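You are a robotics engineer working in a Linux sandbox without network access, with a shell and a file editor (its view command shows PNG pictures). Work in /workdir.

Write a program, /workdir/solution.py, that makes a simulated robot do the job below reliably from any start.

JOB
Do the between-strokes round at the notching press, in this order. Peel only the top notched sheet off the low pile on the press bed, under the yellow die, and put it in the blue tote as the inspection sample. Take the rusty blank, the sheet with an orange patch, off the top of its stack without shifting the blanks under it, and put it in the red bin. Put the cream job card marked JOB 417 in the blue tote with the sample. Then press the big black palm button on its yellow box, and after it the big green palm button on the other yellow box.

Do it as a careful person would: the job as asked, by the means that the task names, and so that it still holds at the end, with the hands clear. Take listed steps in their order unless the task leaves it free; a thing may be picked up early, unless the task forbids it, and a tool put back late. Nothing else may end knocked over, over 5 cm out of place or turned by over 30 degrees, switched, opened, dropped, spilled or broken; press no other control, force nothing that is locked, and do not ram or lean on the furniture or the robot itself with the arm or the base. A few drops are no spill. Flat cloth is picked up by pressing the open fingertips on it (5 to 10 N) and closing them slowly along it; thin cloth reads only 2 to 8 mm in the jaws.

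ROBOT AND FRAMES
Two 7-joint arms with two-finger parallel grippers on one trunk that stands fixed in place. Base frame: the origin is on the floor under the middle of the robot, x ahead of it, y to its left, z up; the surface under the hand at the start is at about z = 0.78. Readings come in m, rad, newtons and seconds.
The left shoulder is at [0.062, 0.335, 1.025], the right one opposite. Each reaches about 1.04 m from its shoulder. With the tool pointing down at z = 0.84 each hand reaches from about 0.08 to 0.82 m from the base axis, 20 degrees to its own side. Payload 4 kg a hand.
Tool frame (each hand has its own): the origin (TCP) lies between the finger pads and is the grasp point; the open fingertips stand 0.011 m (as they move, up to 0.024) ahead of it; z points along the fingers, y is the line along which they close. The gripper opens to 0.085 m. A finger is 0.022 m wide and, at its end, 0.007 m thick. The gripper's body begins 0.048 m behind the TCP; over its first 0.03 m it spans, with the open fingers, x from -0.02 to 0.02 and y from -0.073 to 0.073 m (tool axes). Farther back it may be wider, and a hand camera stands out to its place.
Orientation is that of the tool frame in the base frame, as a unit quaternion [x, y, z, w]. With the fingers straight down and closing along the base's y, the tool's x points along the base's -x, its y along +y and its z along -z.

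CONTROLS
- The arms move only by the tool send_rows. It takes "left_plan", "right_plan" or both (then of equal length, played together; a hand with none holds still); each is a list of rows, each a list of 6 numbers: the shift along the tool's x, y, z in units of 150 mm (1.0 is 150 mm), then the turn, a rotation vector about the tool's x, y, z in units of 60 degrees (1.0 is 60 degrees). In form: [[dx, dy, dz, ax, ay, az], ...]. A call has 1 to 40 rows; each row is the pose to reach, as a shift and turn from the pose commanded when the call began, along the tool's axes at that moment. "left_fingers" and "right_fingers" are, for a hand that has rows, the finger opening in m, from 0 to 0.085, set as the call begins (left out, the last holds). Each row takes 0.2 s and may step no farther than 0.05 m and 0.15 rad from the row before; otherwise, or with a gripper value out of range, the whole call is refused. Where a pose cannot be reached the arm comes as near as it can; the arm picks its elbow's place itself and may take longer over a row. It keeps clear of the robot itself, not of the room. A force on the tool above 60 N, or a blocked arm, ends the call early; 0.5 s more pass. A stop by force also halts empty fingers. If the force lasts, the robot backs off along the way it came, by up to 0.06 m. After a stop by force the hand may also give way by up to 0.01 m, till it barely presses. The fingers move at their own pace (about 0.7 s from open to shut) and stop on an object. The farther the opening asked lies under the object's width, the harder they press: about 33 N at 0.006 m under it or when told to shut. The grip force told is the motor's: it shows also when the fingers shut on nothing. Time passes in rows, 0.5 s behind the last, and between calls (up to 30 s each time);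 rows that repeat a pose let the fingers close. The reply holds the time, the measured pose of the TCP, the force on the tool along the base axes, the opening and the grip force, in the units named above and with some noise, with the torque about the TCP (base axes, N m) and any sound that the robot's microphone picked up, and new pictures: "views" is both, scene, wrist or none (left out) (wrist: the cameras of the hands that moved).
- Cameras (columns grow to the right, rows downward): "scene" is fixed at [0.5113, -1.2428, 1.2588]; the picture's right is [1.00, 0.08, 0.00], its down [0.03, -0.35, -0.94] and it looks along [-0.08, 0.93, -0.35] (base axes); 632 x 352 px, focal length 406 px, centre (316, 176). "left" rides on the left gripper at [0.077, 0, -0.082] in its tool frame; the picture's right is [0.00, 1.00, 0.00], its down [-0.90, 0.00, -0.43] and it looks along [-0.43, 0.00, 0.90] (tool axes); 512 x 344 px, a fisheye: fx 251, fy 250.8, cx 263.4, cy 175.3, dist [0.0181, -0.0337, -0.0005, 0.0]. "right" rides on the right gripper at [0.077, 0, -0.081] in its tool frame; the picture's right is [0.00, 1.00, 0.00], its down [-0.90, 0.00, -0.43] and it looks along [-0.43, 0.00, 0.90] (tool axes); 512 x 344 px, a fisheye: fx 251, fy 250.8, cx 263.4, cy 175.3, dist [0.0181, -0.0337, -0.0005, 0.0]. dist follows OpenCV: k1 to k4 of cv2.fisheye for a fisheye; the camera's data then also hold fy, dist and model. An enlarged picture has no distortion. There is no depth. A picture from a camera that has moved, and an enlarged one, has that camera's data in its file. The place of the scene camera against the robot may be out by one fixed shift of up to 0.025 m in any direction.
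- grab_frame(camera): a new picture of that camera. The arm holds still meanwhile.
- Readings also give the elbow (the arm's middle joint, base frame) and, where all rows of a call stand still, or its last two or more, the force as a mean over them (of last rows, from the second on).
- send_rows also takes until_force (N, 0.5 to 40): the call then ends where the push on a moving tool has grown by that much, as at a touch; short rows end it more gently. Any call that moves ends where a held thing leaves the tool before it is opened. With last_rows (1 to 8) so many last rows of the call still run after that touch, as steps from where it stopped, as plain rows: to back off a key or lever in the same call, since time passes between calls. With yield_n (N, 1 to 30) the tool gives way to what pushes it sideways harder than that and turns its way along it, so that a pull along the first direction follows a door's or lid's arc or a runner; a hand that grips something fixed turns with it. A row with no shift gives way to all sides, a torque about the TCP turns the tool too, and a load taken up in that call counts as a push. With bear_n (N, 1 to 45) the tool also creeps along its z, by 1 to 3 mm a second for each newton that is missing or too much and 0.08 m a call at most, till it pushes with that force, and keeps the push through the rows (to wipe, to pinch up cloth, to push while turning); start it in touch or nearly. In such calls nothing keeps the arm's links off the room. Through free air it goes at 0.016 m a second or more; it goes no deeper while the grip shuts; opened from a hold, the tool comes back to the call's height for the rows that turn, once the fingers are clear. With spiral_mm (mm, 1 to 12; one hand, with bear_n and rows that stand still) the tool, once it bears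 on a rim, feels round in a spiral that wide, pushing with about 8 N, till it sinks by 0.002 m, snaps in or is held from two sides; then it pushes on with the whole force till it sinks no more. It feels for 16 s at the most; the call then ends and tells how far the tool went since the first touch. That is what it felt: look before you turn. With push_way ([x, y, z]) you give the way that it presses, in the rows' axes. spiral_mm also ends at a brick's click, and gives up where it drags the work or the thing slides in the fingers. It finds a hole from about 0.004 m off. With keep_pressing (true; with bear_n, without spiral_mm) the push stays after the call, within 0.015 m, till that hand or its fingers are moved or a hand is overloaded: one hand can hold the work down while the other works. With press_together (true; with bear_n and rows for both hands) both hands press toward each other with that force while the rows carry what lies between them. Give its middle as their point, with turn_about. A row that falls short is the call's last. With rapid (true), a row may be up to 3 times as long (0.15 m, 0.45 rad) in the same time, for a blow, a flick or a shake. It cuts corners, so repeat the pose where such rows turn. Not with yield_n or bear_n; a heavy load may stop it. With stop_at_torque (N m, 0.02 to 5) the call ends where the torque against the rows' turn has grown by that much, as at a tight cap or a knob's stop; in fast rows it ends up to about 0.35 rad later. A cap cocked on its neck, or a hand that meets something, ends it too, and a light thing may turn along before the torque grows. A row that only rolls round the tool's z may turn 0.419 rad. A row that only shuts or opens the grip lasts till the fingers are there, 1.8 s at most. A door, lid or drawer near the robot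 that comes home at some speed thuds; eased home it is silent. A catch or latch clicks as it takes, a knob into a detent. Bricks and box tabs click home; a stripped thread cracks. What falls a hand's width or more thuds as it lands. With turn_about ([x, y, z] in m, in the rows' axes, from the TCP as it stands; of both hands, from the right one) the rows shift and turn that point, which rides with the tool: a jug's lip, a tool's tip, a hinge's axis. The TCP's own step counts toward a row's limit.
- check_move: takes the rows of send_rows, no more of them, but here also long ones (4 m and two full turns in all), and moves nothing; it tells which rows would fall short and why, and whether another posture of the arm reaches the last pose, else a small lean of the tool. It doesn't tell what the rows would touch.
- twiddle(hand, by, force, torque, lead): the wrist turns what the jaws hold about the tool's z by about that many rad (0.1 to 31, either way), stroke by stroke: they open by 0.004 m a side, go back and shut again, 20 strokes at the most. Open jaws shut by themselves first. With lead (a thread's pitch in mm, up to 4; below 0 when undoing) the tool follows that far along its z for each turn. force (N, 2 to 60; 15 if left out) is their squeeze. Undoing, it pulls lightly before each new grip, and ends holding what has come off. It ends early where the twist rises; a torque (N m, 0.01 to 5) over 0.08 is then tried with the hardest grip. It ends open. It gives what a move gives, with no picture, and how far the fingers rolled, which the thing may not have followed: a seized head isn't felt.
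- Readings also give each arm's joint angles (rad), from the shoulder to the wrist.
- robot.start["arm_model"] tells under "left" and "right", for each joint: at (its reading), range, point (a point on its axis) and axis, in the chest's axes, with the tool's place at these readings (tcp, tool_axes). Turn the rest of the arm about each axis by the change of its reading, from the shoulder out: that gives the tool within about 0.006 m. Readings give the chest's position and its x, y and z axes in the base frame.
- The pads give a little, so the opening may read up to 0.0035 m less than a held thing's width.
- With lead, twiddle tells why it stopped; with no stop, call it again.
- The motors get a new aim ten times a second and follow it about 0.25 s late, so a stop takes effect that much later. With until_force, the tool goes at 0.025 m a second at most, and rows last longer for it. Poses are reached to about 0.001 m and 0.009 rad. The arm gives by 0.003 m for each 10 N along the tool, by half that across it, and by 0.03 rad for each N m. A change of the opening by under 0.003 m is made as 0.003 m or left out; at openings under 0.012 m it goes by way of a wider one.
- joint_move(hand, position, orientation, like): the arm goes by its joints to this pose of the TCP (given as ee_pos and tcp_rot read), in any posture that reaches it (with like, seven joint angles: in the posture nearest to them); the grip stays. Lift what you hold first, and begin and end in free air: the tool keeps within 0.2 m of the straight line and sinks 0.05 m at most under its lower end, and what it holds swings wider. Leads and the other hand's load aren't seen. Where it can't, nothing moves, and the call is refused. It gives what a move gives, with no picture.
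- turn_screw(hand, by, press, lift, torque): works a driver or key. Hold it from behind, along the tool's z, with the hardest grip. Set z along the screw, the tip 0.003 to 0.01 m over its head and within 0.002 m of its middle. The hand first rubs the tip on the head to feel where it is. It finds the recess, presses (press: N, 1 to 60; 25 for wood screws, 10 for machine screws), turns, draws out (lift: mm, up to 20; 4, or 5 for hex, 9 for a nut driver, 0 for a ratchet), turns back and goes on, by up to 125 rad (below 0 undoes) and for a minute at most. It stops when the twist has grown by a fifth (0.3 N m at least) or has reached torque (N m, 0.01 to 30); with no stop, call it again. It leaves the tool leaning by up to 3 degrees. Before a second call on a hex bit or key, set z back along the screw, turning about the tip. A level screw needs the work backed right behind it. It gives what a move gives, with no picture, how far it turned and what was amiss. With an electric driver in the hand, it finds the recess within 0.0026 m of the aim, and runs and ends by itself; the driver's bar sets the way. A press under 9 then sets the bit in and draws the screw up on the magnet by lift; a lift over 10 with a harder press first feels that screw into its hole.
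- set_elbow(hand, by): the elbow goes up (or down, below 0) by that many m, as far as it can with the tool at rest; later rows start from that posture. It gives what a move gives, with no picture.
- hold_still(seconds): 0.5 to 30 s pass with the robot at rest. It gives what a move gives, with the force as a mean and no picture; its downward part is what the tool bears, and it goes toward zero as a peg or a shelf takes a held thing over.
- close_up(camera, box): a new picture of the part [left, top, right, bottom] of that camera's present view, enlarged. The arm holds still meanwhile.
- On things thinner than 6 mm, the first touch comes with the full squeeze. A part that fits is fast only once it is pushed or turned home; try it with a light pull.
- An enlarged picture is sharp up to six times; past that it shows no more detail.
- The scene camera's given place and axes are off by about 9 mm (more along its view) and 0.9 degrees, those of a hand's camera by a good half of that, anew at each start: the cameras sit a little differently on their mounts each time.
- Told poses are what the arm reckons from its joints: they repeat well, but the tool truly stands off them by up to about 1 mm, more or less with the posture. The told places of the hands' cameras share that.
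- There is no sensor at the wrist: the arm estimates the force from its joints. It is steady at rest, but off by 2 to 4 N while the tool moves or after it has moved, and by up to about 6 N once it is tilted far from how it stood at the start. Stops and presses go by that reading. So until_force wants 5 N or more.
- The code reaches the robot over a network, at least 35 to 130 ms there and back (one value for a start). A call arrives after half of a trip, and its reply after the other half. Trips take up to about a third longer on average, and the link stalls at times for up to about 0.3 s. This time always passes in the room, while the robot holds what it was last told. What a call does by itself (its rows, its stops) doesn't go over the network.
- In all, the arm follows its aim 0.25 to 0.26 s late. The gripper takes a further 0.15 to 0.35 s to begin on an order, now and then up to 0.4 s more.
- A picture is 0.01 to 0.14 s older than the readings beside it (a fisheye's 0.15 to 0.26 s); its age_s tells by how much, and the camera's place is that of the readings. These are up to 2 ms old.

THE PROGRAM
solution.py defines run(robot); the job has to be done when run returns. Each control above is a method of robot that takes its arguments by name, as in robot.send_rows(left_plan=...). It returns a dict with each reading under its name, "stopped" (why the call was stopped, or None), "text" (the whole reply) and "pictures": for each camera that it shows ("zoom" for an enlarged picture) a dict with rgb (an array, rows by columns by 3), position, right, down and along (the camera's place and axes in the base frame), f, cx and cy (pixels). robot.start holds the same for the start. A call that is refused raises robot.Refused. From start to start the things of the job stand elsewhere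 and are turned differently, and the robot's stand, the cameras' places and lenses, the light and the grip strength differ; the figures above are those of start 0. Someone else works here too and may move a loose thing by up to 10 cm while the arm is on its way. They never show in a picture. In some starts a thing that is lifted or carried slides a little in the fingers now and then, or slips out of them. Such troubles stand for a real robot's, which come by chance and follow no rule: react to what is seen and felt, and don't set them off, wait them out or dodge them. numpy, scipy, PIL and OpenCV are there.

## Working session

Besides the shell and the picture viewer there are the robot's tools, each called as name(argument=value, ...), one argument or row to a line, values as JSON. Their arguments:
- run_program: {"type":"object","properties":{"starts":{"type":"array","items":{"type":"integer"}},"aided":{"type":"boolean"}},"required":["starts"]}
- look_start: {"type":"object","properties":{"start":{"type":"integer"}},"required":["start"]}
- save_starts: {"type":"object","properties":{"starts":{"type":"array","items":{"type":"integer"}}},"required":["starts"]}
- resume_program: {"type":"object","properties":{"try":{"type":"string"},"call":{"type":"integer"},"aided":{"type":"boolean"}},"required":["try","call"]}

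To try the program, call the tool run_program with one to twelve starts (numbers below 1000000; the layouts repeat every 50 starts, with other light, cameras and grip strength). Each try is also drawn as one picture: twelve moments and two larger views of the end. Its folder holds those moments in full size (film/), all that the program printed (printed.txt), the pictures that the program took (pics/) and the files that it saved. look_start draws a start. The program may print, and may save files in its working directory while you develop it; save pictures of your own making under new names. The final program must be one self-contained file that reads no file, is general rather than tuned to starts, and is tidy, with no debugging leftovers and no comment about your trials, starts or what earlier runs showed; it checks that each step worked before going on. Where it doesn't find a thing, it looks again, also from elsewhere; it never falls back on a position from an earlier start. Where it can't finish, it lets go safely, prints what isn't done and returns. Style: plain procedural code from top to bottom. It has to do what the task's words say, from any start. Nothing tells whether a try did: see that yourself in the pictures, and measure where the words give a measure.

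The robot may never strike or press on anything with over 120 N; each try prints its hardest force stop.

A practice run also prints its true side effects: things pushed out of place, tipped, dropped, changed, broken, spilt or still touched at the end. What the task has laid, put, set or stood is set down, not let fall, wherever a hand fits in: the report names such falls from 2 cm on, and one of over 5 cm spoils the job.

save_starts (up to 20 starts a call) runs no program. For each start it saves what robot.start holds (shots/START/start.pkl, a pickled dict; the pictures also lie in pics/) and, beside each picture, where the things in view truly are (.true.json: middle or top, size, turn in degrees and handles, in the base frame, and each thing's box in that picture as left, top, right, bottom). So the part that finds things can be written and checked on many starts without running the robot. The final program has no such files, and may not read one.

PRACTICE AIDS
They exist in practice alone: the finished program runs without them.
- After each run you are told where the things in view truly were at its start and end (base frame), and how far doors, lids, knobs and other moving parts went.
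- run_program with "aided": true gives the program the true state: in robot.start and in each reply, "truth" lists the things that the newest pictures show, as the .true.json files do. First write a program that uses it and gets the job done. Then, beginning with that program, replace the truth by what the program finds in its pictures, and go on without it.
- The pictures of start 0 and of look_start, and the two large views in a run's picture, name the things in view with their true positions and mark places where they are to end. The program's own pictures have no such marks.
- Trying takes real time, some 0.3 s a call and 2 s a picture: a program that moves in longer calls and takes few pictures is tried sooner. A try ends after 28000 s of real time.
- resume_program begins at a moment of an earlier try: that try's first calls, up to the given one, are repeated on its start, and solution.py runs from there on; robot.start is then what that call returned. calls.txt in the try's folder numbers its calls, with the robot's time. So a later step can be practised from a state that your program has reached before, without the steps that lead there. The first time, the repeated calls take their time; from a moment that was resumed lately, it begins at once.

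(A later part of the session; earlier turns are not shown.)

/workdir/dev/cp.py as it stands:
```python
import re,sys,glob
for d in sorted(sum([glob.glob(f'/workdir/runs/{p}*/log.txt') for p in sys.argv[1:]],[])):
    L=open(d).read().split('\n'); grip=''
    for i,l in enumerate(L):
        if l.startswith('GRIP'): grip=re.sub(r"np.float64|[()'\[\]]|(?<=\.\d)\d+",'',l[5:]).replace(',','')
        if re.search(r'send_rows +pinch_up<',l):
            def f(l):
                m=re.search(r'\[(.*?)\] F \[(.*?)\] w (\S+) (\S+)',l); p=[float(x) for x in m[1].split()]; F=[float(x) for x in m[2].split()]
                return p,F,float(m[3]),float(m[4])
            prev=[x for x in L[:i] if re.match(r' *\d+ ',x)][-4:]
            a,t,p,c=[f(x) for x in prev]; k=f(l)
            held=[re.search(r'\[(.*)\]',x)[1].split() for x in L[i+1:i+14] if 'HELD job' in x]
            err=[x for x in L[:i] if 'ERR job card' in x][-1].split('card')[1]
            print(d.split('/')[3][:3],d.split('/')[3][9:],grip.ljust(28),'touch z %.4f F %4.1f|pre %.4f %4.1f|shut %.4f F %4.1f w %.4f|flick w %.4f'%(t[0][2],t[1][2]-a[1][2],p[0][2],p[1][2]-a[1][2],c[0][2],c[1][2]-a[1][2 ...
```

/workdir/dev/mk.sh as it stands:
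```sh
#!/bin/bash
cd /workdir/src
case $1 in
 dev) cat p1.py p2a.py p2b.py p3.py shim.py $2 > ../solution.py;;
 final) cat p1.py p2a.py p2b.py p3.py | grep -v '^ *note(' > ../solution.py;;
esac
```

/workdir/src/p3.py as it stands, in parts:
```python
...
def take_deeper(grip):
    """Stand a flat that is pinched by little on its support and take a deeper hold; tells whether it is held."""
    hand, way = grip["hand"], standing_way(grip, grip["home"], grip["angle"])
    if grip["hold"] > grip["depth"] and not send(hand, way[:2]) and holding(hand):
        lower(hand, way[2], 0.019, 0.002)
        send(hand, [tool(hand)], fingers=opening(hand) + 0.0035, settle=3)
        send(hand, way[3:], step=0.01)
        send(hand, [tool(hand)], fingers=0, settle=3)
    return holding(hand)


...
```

run_program(
  starts=[303,305,308,283],
  aided=true,
)

```text
start 303: the program ran to its end; ended at 223 s after 94 calls; force stops 0; side effects: none; picture: runs/066_start303/film.png
truly, at the start (base frame, m): notched sheet middle [0.819, -0.203, 0.787], turned -77.0 degrees; dispatch tote middle [0.391, -0.385, 0.84], turned -90.0 degrees; rusty blank middle [0.702, 0.234, 0.88], turned -90.0 degrees; reject bin middle [0.374, 0.365, 0.842], turned 176.0 degrees; job card middle [0.3, -0.029, 0.811], turned -90.0 degrees; black palm button middle [0.535, -0.02, 0.849], slid to -0.0 (shut 0.0, open 0.006); green palm button middle [0.535, -0.4, 0.849], slid to -0.0 (shut 0.0, open 0.006); counter reset button middle [0.515, 0.155, 0.852], slid to -0.0 (shut 0.0, open 0.005); mode selector middle [0.53, 0.25, 0.854], turned to 0.0 degrees (shut 0.0, open 60.0); stop button middle [0.52, 0.315, 0.852], slid to -0.0 (shut 0.0, open 0.005); start button middle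 [0.52, 0.365, 0.852], slid to -0.0 (shut 0.0, open 0.005); steel blank middle [0.702, 0.234, 0.879], turned -91.0 degrees; steel blank middle [0.702, 0.234, 0.878], turned -91.0 degrees; steel blank middle [0.701, 0.235, 0.875], turned -92.0 degrees; steel blank middle [0.702, 0.235, 0.876], turned -91.0 degrees; steel blank middle [0.702, 0.235, 0.875], turned -91.0 degrees
truly, at the end (base frame, m): notched sheet middle [0.819, -0.203, 0.787], turned -77.0 degrees; dispatch tote middle [0.391, -0.385, 0.84], turned -90.0 degrees; rusty blank middle [0.702, 0.234, 0.88], turned -90.0 degrees; reject bin middle [0.374, 0.365, 0.842], turned 176.0 degrees; job card middle [0.346, -0.382, 0.785], turned -90.0 degrees; black palm button middle [0.535, -0.02, 0.849], slid to -0.0 (shut 0.0, open 0.006); green palm button middle [0.535, -0.4, 0.849], slid to -0.0 (shut 0.0, open 0.006); sanding block middle [0.3, -0.028, 0.795], turned -92.0 degrees; big spanner middle [0.255, 0.674, 0.785], turned -88.0 degrees; marker pen middle [0.35, 0.65, 0.789], turned -82.0 degrees; counter reset button middle [0.515, 0.155, 0.852], slid to -0.0 (shut 0.0, open 0.005)
truly, parts that move: black palm button slides from 0 (shut) to 6 (open) mm: -0 at the start, -0 to -0 on the way, -0 at the end; green palm button slides from 0 (shut) to 6 (open) mm: -0 at the start, -0 to -0 on the way, -0 at the end; counter reset button slides from 0 (shut) to 5 (open) mm: -0 at the start, -0 to -0 on the way, -0 at the end; mode selector turns from 0 (shut) to 60 (open) degrees: 0 at the start, 0 to 0 on the way, 0 at the end; stop button slides from 0 (shut) to 5 (open) mm: -0 at the start, -0 to -0 on the way, -0 at the end; start button slides from 0 (shut) to 5 (open) mm: -0 at the start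, -0 to -0 on the way, -0 at the end; emergency stop knob slides from 0 (shut) to 8 (open) mm: 0 at the start, 0 to 0 on the way, 0 at the end; mains isolator turns from 0 (shut) to 90 (open) degrees: 90 at the start, 90 to 90 on the way, 90 at the end
The round is done.

start 305: the program ran to its end; ended at 217 s after 93 calls; force stops 0; side effects: none; picture: runs/066_start305/film.png
truly, at the start (base frame, m): notched sheet middle [0.819, -0.203, 0.787], turned -77.0 degrees; dispatch tote middle [0.364, -0.522, 0.84], turned -51.0 degrees; rusty blank middle [0.702, 0.234, 0.88], turned -90.0 degrees; reject bin middle [0.401, 0.1, 0.843], turned 0.0 degrees; job card middle [0.362, -0.14, 0.811], turned -90.0 degrees; black palm button middle [0.535, -0.02, 0.849], slid to -0.0 (shut 0.0, open 0.006); green palm button middle [0.535, -0.4, 0.849], slid to -0.0 (shut 0.0, open 0.006); counter reset button middle [0.515, 0.155, 0.852], slid to -0.0 (shut 0.0, open 0.005); mode selector middle [0.53, 0.25, 0.854], turned to 0.0 degrees (shut 0.0, open 60.0); stop button middle [0.52, 0.315, 0.852], slid to -0.0 (shut 0.0, open 0.005); sanding block middle [0.362, -0.14, 0.795], turned -90.0 degrees; steel blank middle [0.702, 0.234, 0.879], turned -91.0 degrees; steel blank middle [0.702, 0.235, 0.876], turned -91.0 degrees; strapped blank bundle middle [0.703, 0.236, 0.859], turned -92.0 degrees
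truly, at the end (base frame, m): notched sheet middle [0.819, -0.203, 0.787], turned -77.0 degrees; dispatch tote middle [0.364, -0.522, 0.84], turned -51.0 degrees; rusty blank middle [0.702, 0.234, 0.88], turned -90.0 degrees; reject bin middle [0.401, 0.1, 0.843], turned 0.0 degrees; job card middle [0.374, -0.509, 0.785], turned -143.0 degrees; black palm button middle [0.535, -0.02, 0.849], slid to -0.0 (shut 0.0, open 0.006); green palm button middle [0.535, -0.4, 0.849], slid to -0.0 (shut 0.0, open 0.006); sanding block middle [0.362, -0.146, 0.795], turned -91.0 degrees; big spanner middle [0.255, 0.674, 0.785], turned -88.0 degrees; marker pen middle [0.35, 0.65, 0.789], turned -82.0 degrees
truly, parts that move: black palm button slides from 0 (shut) to 6 (open) mm: -0 at the start, -0 to -0 on the way, -0 at the end; green palm button slides from 0 (shut) to 6 (open) mm: -0 at the start, -0 to -0 on the way, -0 at the end; counter reset button slides from 0 (shut) to 5 (open) mm: -0 at the start, -0 to -0 on the way, -0 at the end; mode selector turns from 0 (shut) to 60 (open) degrees: 0 at the start, 0 to 0 on the way, 0 at the end; stop button slides from 0 (shut) to 5 (open) mm: -0 at the start, -0 to -0 on the way, -0 at the end; start button slides from 0 (shut) to 5 (open) mm: -0 at the start, -0 to -0 on the way, -0 at the end; emergency stop knob slides from 0 (shut) to 8 (open) mm: 0 at the start, 0 to 0 on the way, 0 at the end; mains isolator turns from 0 (shut) to 90 (open) degrees: 90 at the start, 90 to 90 on the way, 90 at the end
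The round is done.

start 308: the program ran to its end; ended at 226 s after 101 calls; force stops 0; side effects: none; picture: runs/066_start308/film.png
truly, at the start (base frame, m): notched sheet middle [0.819, -0.153, 0.787], turned -77.0 degrees; dispatch tote middle [0.356, -0.516, 0.84], turned 82.0 degrees; rusty blank middle [0.702, 0.284, 0.88], turned -90.0 degrees; reject bin middle [0.314, -0.056, 0.842], turned -176.0 degrees; job card middle [0.3, -0.262, 0.811], turned -90.0 degrees; black palm button middle [0.535, 0.03, 0.849], slid to -0.0 (shut 0.0, open 0.006); green palm button middle [0.535, -0.35, 0.849], slid to -0.0 (shut 0.0, open 0.006); counter reset button middle [0.515, 0.205, 0.852], slid to -0.0 (shut 0.0, open 0.005); sanding block middle [0.3, -0.262, 0.795], turned -90.0 degrees; mode selector middle [0.53, 0.3, 0.854], turned to 0.0 degrees (shut 0.0, open 60.0)
truly, at the end (base frame, m): notched sheet middle [0.819, -0.153, 0.787], turned -77.0 degrees; dispatch tote middle [0.356, -0.516, 0.84], turned 82.0 degrees; rusty blank middle [0.702, 0.284, 0.88], turned -90.0 degrees; reject bin middle [0.314, -0.056, 0.842], turned -176.0 degrees; job card middle [0.362, -0.466, 0.785], turned 173.0 degrees; black palm button middle [0.535, 0.03, 0.849], slid to -0.0 (shut 0.0, open 0.006); green palm button middle [0.535, -0.35, 0.849], slid to -0.0 (shut 0.0, open 0.006); sanding block middle [0.304, -0.266, 0.795], turned -89.0 degrees; big spanner middle [0.255, 0.724, 0.785], turned -88.0 degrees; marker pen middle [0.35, 0.7, 0.789], turned -82.0 degrees
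truly, parts that move: black palm button slides from 0 (shut) to 6 (open) mm: -0 at the start, -0 to -0 on the way, -0 at the end; green palm button slides from 0 (shut) to 6 (open) mm: -0 at the start, -0 to -0 on the way, -0 at the end; counter reset button slides from 0 (shut) to 5 (open) mm: -0 at the start, -0 to -0 on the way, -0 at the end; mode selector turns from 0 (shut) to 60 (open) degrees: 0 at the start, 0 to 0 on the way, 0 at the end; stop button slides from 0 (shut) to 5 (open) mm: -0 at the start, -0 to -0 on the way, -0 at the end; start button slides from 0 (shut) to 5 (open) mm: -0 at the start, -0 to -0 on the way, -0 at the end; emergency stop knob slides from 0 (shut) to 8 (open) mm: 0 at the start, 0 to 0 on the way, 0 at the end; mains isolator turns from 0 (shut) to 90 (open) degrees: 90 at the start, 90 to 90 on the way, 90 at the end
The round is done.

start 283: the program ran to its end; ended at 250 s after 113 calls; force stops 0; side effects: none; picture: runs/066_start283/film.png
truly, at the start (base frame, m): notched sheet middle [0.819, -0.103, 0.787], turned -77.0 degrees; dispatch tote middle [0.34, -0.269, 0.84], turned -90.0 degrees; rusty blank middle [0.702, 0.334, 0.88], turned -90.0 degrees; reject bin middle [0.316, 0.37, 0.842], turned 59.0 degrees; job card middle [0.3, 0.061, 0.811], turned -90.0 degrees; black palm button middle [0.535, 0.08, 0.849], slid to -0.0 (shut 0.0, open 0.006); green palm button middle [0.535, -0.3, 0.849], slid to -0.0 (shut 0.0, open 0.006); counter reset button middle [0.515, 0.255, 0.852], slid to -0.0 (shut 0.0, open 0.005); sanding block middle [0.3, 0.061, 0.795], turned -90.0 degrees; mode selector middle [0.53, 0.35, 0.854], turned to 0.0 degrees (shut 0.0, open 60.0)
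truly, at the end (base frame, m): notched sheet middle [0.819, -0.103, 0.787], turned -77.0 degrees; dispatch tote middle [0.339, -0.269, 0.84], turned -90.0 degrees; rusty blank middle [0.702, 0.334, 0.88], turned -90.0 degrees; reject bin middle [0.316, 0.37, 0.842], turned 59.0 degrees; job card middle [0.294, -0.266, 0.785], turned 89.0 degrees; black palm button middle [0.535, 0.08, 0.849], slid to -0.0 (shut 0.0, open 0.006); green palm button middle [0.535, -0.3, 0.849], slid to -0.0 (shut 0.0, open 0.006); sanding block middle [0.293, 0.061, 0.795], turned -90.0 degrees; big spanner middle [0.255, 0.774, 0.785], turned -88.0 degrees; marker pen middle [0.35, 0.75, 0.789], turned -82.0 degrees; counter reset button middle [0.515, 0.255, 0.852], slid to -0.0 (shut 0.0, open 0.005); emergency stop knob middle [0.535, 0.53, 0.869], slid to 0.0 (shut 0.0, open 0.008)
truly, parts that move: black palm button slides from 0 (shut) to 6 (open) mm: -0 at the start, -0 to -0 on the way, -0 at the end; green palm button slides from 0 (shut) to 6 (open) mm: -0 at the start, -0 to -0 on the way, -0 at the end; counter reset button slides from 0 (shut) to 5 (open) mm: -0 at the start, -0 to -0 on the way, -0 at the end; mode selector turns from 0 (shut) to 60 (open) degrees: 0 at the start, 0 to 0 on the way, 0 at the end; stop button slides from 0 (shut) to 5 (open) mm: -0 at the start, -0 to -0 on the way, -0 at the end; emergency stop knob slides from 0 (shut) to 8 (open) mm: 0 at the start, 0 to 0 on the way, 0 at the end; start button slides from 0 (shut) to 5 (open) mm: -0 at the start, -0 to -0 on the way, -0 at the end; mains isolator turns from 0 (shut) to 90 (open) degrees: 90 at the start, 90 to 90 on the way, 90 at the end
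The round is done.
```

```bash
cd /workdir; for r in runs/066*; do echo == $r; awk '/send_rows +pinch_up</{on=1} on' $r/log.txt | grep -v HELD | sed 's/send_rows *send<//; s/  */ /g' | awk '/CARDAT/{printf "%s", $0; next}{printf "\n%s", substr($0,1,105)}' | head -18 | cut -c1-170; echo; done
```

```text
== runs/066_start283

== runs/066_start303

== runs/066_start305

== runs/066_start308
```

```bash
cd /workdir; for r in runs/066*; do echo == $r; awk '/send_rows +pinch_up|send_rows +call<pinch_up/{on=1} on' $r/log.txt | grep -v HELD | sed 's/send_rows *call<send<//; s/  */ /g' | awk '/CARDAT/{printf "%s", $0; next}{printf "\n%s", substr($0,1,105)}' | head -16 | cut -c1-170; echo; done
```

```text
== runs/066_start283

 68 160.6 r send_rows call<pinch_up<transfer [0.2624 0.0581 0.892 ] F [-1.3 1.7 -2.2] w 0.0015 32.5 the h
 69 162.8 r take_deeper [0.2985 0.0592 0.9195] F [-2.5 0.9 -2. ] w 0.0015 32.6  CARDAT [-0.0002 0.0054 0.0555] 82
 70 165.5 r lower [0.2987 0.0579 0.9038] F [-0.9 0.4 1. ] w 0.0015 33.3 the force on the tool change CARDAT [0.0001 0.0051 0.0558] 81
 71 167.3 r take_deeper [0.2992 0.0587 0.9035] F [-0.8 0.8 0.1] w 0.006 0.1  CARDAT [0.0034 0.0086 0.0575] 72
 72 168.3 r take_deeper [0.2985 0.0586 0.9062] F [-1.4 -0.1 -0.6] w 0.0056 0.0  CARDAT [ 0.0039 -0.0072 0.0952] 0
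 73 170.1 r take_deeper [0.2986 0.0586 0.9063] F [-1.4 -0.1 -0.6] w 0.0 32.4  CARDAT [ 0.0039 -0.0073 0.0953] 0
 74 172.4 r take_deeper [0.2615 0.059 0.8929] F [-0.7 -0.7 0.4] w 0.0 32.3  CARDAT [ 0.0024 -0.0298 0.0818] 0
 75 174.6 r take_deeper [0.2985 0.0588 0.9197] F [-0.7 0. 0.1] w 0.0 32.3  CARDAT [ 0.0035 -0.0078 0.1087] 0
 76 177.3 r move [0.2988 0.0585 1.1293] F [-1.6 1. -0.3] w 0.0 32.4 
 77 182.6 r joint_move call<joints_to<travel [0.2139 0.0594 1.1298] F [-2. 0.9 -1.1] w 0.0 32.1 [ 1. 0. -
 78 184.5 r move [0.2132 0.0589 0.9224] F [-2.1 0.3 -0.4] w 0.03 0.1 
 80 185.6 r grab_frame call<look<find_again [0.2132 0.059 0.9228] F [-2.1 0.3 -0.4] w 0.03 0.0 
 TRUE job card [0.291, 0.062, 0.811] -90.0 tilt 0
 TRUE sanding block [0.297, 0.061, 0.795] -90.0 tilt 0
 ERR job card [-0.8 -2.4] 0.0

== runs/066_start303

 69 168.4 r send_rows call<pinch_up<transfer [ 0.3408 -0.0296 0.8892] F [ 1.7 0.2 -0.8] w 0.0022 31.2 
 70 170.8 r take_deeper [ 0.3014 -0.0289 0.9192] F [ 1.7 -0.2 -1.4] w 0.0022 30.7  CARDAT [0.0007 0.0008 0.0412] 90
 71 174.7 r lower [ 0.3011 -0.0296 0.8894] F [ 0.2 -0.2 0.3] w 0.0022 31.6 the force on the tool change CARDAT [0.0017 0.0009 0.0414] 90
 72 176.6 r take_deeper [ 0.3011 -0.0296 0.8894] F [ 0.2 0.1 -0.2] w 0.0059 0.0  CARDAT [0.0017 0.0019 0.0414] 88
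 73 178.2 r take_deeper [ 0.3012 -0.0294 0.9067] F [ 0.4 0.4 -1.3] w 0.0059 0.1  CARDAT [0.0016 0.0018 0.0587] 87
 74 180.3 r take_deeper [ 0.3012 -0.0294 0.9066] F [ 0.3 0.4 -1.3] w 0.0007 28.9  CARDAT [ 0.0016 -0.0022 0.0586] 85
 75 182.9 r take_deeper [ 0.3408 -0.0294 0.8891] F [ 1.9 -1.1 1. ] w 0.0007 29.6  CARDAT [ 0.0011 -0.0023 0.0579] 41
 76 185.3 r take_deeper [ 0.3009 -0.0291 0.9194] F [ 1.2 0.3 -0.2] w 0.0007 28.5  CARDAT [ 0.0012 -0.0028 0.0584] 84
 77 187.8 r lower [ 0.3012 -0.0292 0.9057] F [0.7 0.5 1.2] w 0.0007 29.4 the force on the tool change CARDAT [ 0.0013 -0.0041 0.0577] 81
 78 189.2 r take_deeper [ 0.3012 -0.0291 0.9059] F [0.7 0.7 1.6] w 0.0007 1.2  CARDAT [ 0.0012 -0.0041 0.0579] 82
 79 190.1 r take_deeper [ 0.3006 -0.0301 0.8923] F [ 0.5 -0.7 1.7] w 0.0041 0.1 the held thing left the t CARDAT [ 0.0022 -0.0056 0.0453] 77
 80 190.8 r take_deeper [ 0.3009 -0.0301 0.8925] F [-0.1 -0.8 2.7] w 0.0033 8.4 the held thing left the t CARDAT [ 0.0031 -0.0039 0.0455] 81
 81 193.5 r move [ 0.3012 -0.0299 1.1304] F [1.1 1.2 0.2] w 0.0022 30.6 
PUT 1 62 True [2.6, 2.62, 3.0, 3.47, 3.85, 3.86, 4.93, 5.45, 5.65, 5.84, 7.27, 7.57]
 82 197.4 r joint_move call<joints_to<travel [ 0.3636 -0.3889 1.1696] F [ 1.5 0.6 -0.3] w 0.0022 30.9 [-0

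== runs/066_start305

 68 162.1 r send_rows call<pinch_up<transfer [ 0.3613 -0.1851 0.932 ] F [ 0.5 -2.1 -2.6] w 0.0023 24.0 
 69 164.3 r take_deeper [ 0.3622 -0.1389 0.9701] F [0.3 0.6 0.3] w 0.0023 23.7  CARDAT [-0.0003 -0.0003 0.0651] 90
 70 168.1 r lower [ 0.3618 -0.1408 0.9385] F [-0.9 0.4 5.3] w 0.0023 24.2  CARDAT [-0.0008 0.0002 0.0645] 90
 71 170.0 r take_deeper [ 0.3622 -0.1407 0.9374] F [-1.2 0.6 2.2] w 0.0059 0.1  CARDAT [-0.0011 0.0018 0.0644] 89
 72 171.6 r take_deeper [ 0.3614 -0.14 0.9577] F [-0.6 -0.5 0.9] w 0.0059 0.0  CARDAT [-0.0004 0.0018 0.0847] 89
 73 173.4 r take_deeper [ 0.3614 -0.14 0.9577] F [-0.7 -0.5 0.8] w 0.0008 22.5  CARDAT [-0.0003 -0.0042 0.0837] 86
 74 175.8 r take_deeper [ 0.3616 -0.1839 0.9323] F [-1.1 -0.3 0.9] w 0.0008 22.3  CARDAT [-0.0001 -0.0039 0.0843] 46
 75 178.0 r take_deeper [ 0.3625 -0.1403 0.9702] F [-1. -1. 1.6] w 0.0008 22.1  CARDAT [-0.0008 -0.0041 0.0842] 86
 76 180.2 r lower [ 0.3619 -0.1406 0.9574] F [-0.3 0.5 3.1] w 0.0008 22.0 the force on the tool change CARDAT [-0.0002 -0.0043 0.0844] 86
 77 181.2 r take_deeper [ 0.362 -0.1405 0.9574] F [ 0. -0.8 2.6] w 0.0039 0.0 the held thing left the too CARDAT [-0.0006 -0.0035 0.0844] 85
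 78 182.8 r take_deeper [ 0.3617 -0.1406 0.9263] F [-0.8 1.2 2.9] w 0.0023 0.6  CARDAT [-0.0005 -0.0006 0.0533] 89
 79 189.0 r take_deeper [ 0.3617 -0.1406 0.9263] F [-0.8 1. 2.5] w 0.0023 1.4  CARDAT [-0.0005 -0.0006 0.0533] 89
 80 191.6 r move [ 0.3611 -0.1404 1.1301] F [ 2.1 0.2 -0.8] w 0.0023 1.7 
PUT 3 62 True [1.9, 2.1, 2.49, 2.58, 2.61, 2.69, 2.89, 3.24, 3.44, 3.69, 3.84, 3.87, 4.93, 4.95]
 81 197.9 r joint_move call<joints_to<travel [ 0.3827 -0.5116 1.1703] F [-1.3 0. 1.3] w 0.0023 1.4 [-0.7 

== runs/066_start308

 76 176.8 r send_rows call<pinch_up<transfer [ 0.3424 -0.2725 0.8887] F [ 1.4 -1.5 -3.6] w 0.0024 15.8 
 77 179.1 r take_deeper [ 0.3021 -0.2732 0.9191] F [ 1.5 -0.3 0.9] w 0.0024 15.2  CARDAT [0.0104 0.0001 0.042 ] 90
 78 183.0 r lower [ 0.302 -0.2729 0.8901] F [-0.3 1.1 2.8] w 0.0024 15.0 the force on the tool change CARDAT [ 0.0108 -0. 0.0421] 90
 79 184.8 r take_deeper [ 0.302 -0.2729 0.8901] F [-0.2 1. 2.4] w 0.0054 0.0  CARDAT [0.0109 0.001 0.0421] 88
 80 186.4 r take_deeper [ 0.3015 -0.2727 0.9066] F [1.2 0.3 0.2] w 0.0061 0.0  CARDAT [0.0106 0.0024 0.0586] 88
 81 188.0 r take_deeper [ 0.3015 -0.2727 0.9065] F [1.3 0.4 0.2] w 0.0007 13.3  CARDAT [ 0.0106 -0.0016 0.0585] 86
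 82 190.5 r take_deeper [ 0.3426 -0.2729 0.8885] F [ 0. -0.9 0.7] w 0.0007 13.7  CARDAT [ 0.011 -0.0022 0.0587] 41
 83 192.9 r take_deeper [ 0.3029 -0.2729 0.9186] F [ 0.2 -0.4 1.6] w 0.0007 13.5  CARDAT [ 0.0108 -0.0018 0.0586] 85
 84 195.3 r lower [ 0.3021 -0.2738 0.9062] F [1.8 0.6 1.6] w 0.0014 14.0 the force on the tool change CARDAT [ 0.0107 -0.0029 0.0572] 83
 85 196.2 r take_deeper [ 0.302 -0.2737 0.9062] F [1.9 0.6 1.6] w 0.0041 0.0 the held thing left the tool CARDAT [ 0.0096 -0.0028 0.0592] 81
 86 197.8 r take_deeper [ 0.3021 -0.2728 0.8754] F [ 2.2 -2.4 3.2] w 0.0041 0.1  CARDAT [0.0098 0.001 0.0274] 89
 87 199.1 r take_deeper [ 0.3021 -0.2729 0.8754] F [ 2.2 -2.4 3.2] w 0.0024 15.3  CARDAT [0.0099 0.001 0.0274] 90
 88 201.7 r move [ 0.3011 -0.273 1.1302] F [0.1 0.1 1.1] w 0.0024 14.9 
PUT 0 74 True [2.56, 2.56, 2.88, 3.14, 3.17, 3.33, 3.57, 3.84, 4.07, 4.1, 4.11, 4.51]
 89 205.2 r joint_move call<joints_to<travel [ 0.3519 -0.4718 1.1704] F [1.8 0.8 1.9] w 0.0024 15.0 [-0.6
```

```bash
cd /workdir; python dev/cp.py 05 06 2>&1 | awk '{print}' > /tmp/cp.txt; wc -l /tmp/cp.txt; grep -v "flick w 0.002[2-6]" /tmp/cp.txt | cut -c1-200; echo; grep " 50 " /tmp/cp.txt | cut -c1-170; grep -n "def flick\|rapid" -r dev/*.py src/t*.py | head
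```

```text
103 /tmp/cp.txt
055 232 right 270.1 46 1 0 0.0 3.1   touch z 0.8176 F  1.2|pre 0.8172  3.7|shut 0.8208 F 12.3 w 0.0188|flick w 0.0000 LEFT []  [1.3 0. ] 0.1
056 247 right 120.0 50 -1 -20 -0.0 5.2 touch z 0.7871 F  0.1|pre 0.7873  1.4|shut 0.7853 F -0.8 w 0.0000|flick w 0.0000      []  [ 0.1 -1.5] -0.1
057 248 right 90.2 46 -1 0 0.0 3.3   touch z 0.8173 F  1.6|pre 0.8167  5.6|shut 0.8204 F 11.8 w 0.0208|flick w 0.0000 LEFT []  [0.6 0.8] 0.3
060 250 right 90.5 46 -1 0 0.0 2.3   touch z 0.8176 F  1.7|pre 0.8171  4.2|shut 0.8213 F 14.1 w 0.0175|flick w 0.0010      ['0.08', '0.084']  [-1.5 -1.7] -0.2
063 283 right -0.2 50 1 0 0.0 3.7    touch z 0.8183 F  0.9|pre 0.8184  3.7|shut 0.8249 F 15.3 w 0.0192|flick w 0.0013 LEFT ['0.058', '0.058']  [-1. -1.5] 0.4

054 228 right 89.6 50 -1 -20 0.0 3.5 touch z 0.8199 F  1.2|pre 0.8197  4.4|shut 0.8233 F 16.1 w 0.0215|flick w 0.0025      ['0.066', '0.066']  [ 0.9 -1.6] -0.3
055 233 right -0.1 50 1 0 0.0 3.7    touch z 0.8182 F  2.2|pre 0.8180  4.0|shut 0.8229 F 14.5 w 0.0212|flick w 0.0023      ['0.041', '0.357']  [ 0. -2.1] 0.1
055 238 right 89.6 50 -1 0 0.0 3.2   touch z 0.8184 F  1.3|pre 0.8184  4.9|shut 0.8222 F 10.2 w 0.0220|flick w 0.0024      ['0.067', '0.261']  [ 0.6 -0. ] -0.4
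056 244 right 0.3 50 1 0 0.0 3.9     touch z 0.8186 F  1.6|pre 0.8184  3.1|shut 0.8235 F 13.6 w 0.0212|flick w 0.0023      ['0.041', '0.289']  [ 0.5 -0.3] -0.2
056 247 right 120.0 50 -1 -20 -0.0 5.2 touch z 0.7871 F  0.1|pre 0.7873  1.4|shut 0.7853 F -0.8 w 0.0000|flick w 0.0000      []  [ 0.1 -1.5] -0.1
057 245 right 270.2 50 1 0 0.0 3.0   touch z 0.8184 F  0.7|pre 0.8180  4.1|shut 0.8213 F 13.1 w 0.0223|flick w 0.0025      ['0.066', '0.066']  [-1.3 0.4] -0.8
058 255 right 89.7 50 -1 0 0.0 2.6   touch z 0.8182 F  0.3|pre 0.8178  4.2|shut 0.8219 F 14.5 w 0.0213|flick w 0.0023      ['0.067', '0.067']  [-0.6 -1. ] 0.5
058 255 right 89.7 50 -1 0 0.0 2.6   touch z 0.7897 F  1.8|pre 0.7898  3.3|shut 0.7935 F  8.4 w 0.0216|flick w 0.0023      ['0.061', '0.074']  [-0. -0.8] -0.4
060 245 right 270.2 50 1 0 0.0 3.0   touch z 0.8184 F -0.6|pre 0.8179  4.6|shut 0.8212 F 15.1 w 0.0229|flick w 0.0025      ['0.065', '0.065']  [-0.6 -0.7] 0.2
060 256 right 89.4 50 -1 0 0.0 2.8   touch z 0.8188 F  2.1|pre 0.8186  4.9|shut 0.8219 F 12.2 w 0.0218|flick w 0.0022      ['0.065', '0.066']  [-1.6 0.1] 0.2
063 283 right -0.2 50 1 0 0.0 3.7    touch z 0.8183 F  0.9|pre 0.8184  3.7|shut 0.8249 F 15.3 w 0.0192|flick w 0.0013 LEFT ['0.058', '0.058']  [-1. -1.5] 0.4
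063 288 right 90.2 50 -1 0 0.0 3.0   touch z 0.8187 F  1.0|pre 0.8181  5.4|shut 0.8214 F 10.2 w 0.0220|flick w 0.0024      ['0.066', '0.067']  [ 1.3 -0.1] -0.4
063 291 right -0.1 50 1 0 0.0 3.7    touch z 0.8188 F  1.4|pre 0.8184  3.5|shut 0.8250 F 15.0 w 0.0187|flick w 0.0025      ['0.041', '0.041']  [-1.5 -0.1] 0.5
064 278 right 90.2 50 -1 -20 0.0 4.6 touch z 0.8196 F  2.0|pre 0.8194  4.0|shut 0.8229 F 12.2 w 0.0220|flick w 0.0024      ['0.065', '0.055']  [-0.2 0.3] 0.3
064 283 right -0.1 50 1 0 0.0 4.2    touch z 0.8184 F  0.2|pre 0.8182  3.4|shut 0.8248 F 17.2 w 0.0188|flick w 0.0024      ['0.041', '0.027']  [-1. -1.6] 0.2
065 305 right 89.6 50 -1 0 0.0 2.6   touch z 0.8185 F  1.7|pre 0.8177  4.3|shut 0.8213 F 10.0 w 0.0222|flick w 0.0023      ['0.065', '0.085']  [-0.5 -0.2] 0.4
065 305 right 89.6 50 -1 0 0.0 2.6   touch z 0.8182 F  0.8|pre 0.8177  3.3|shut 0.8214 F 11.9 w 0.0222|flick w 0.0023      ['0.066', '0.084']  [-0.7 -0.1] -0.5
```

```bash
cd /workdir; sed -i 's/fingers=opening(hand) + 0.0035, settle=3/fingers=JAW_PLAY, settle=3/' src/p3.py; diff src/p3.py backup/src_066/p3.py; dev/mk.sh dev; python -c "import solution"
```

```text
208c208
<     if grip["hold"] > grip["depth"] and not send(hand, way[:2]) and holding(hand):
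---
>     if grip["hold"] > grip["depth"] and not send(hand, way[:2]):
```

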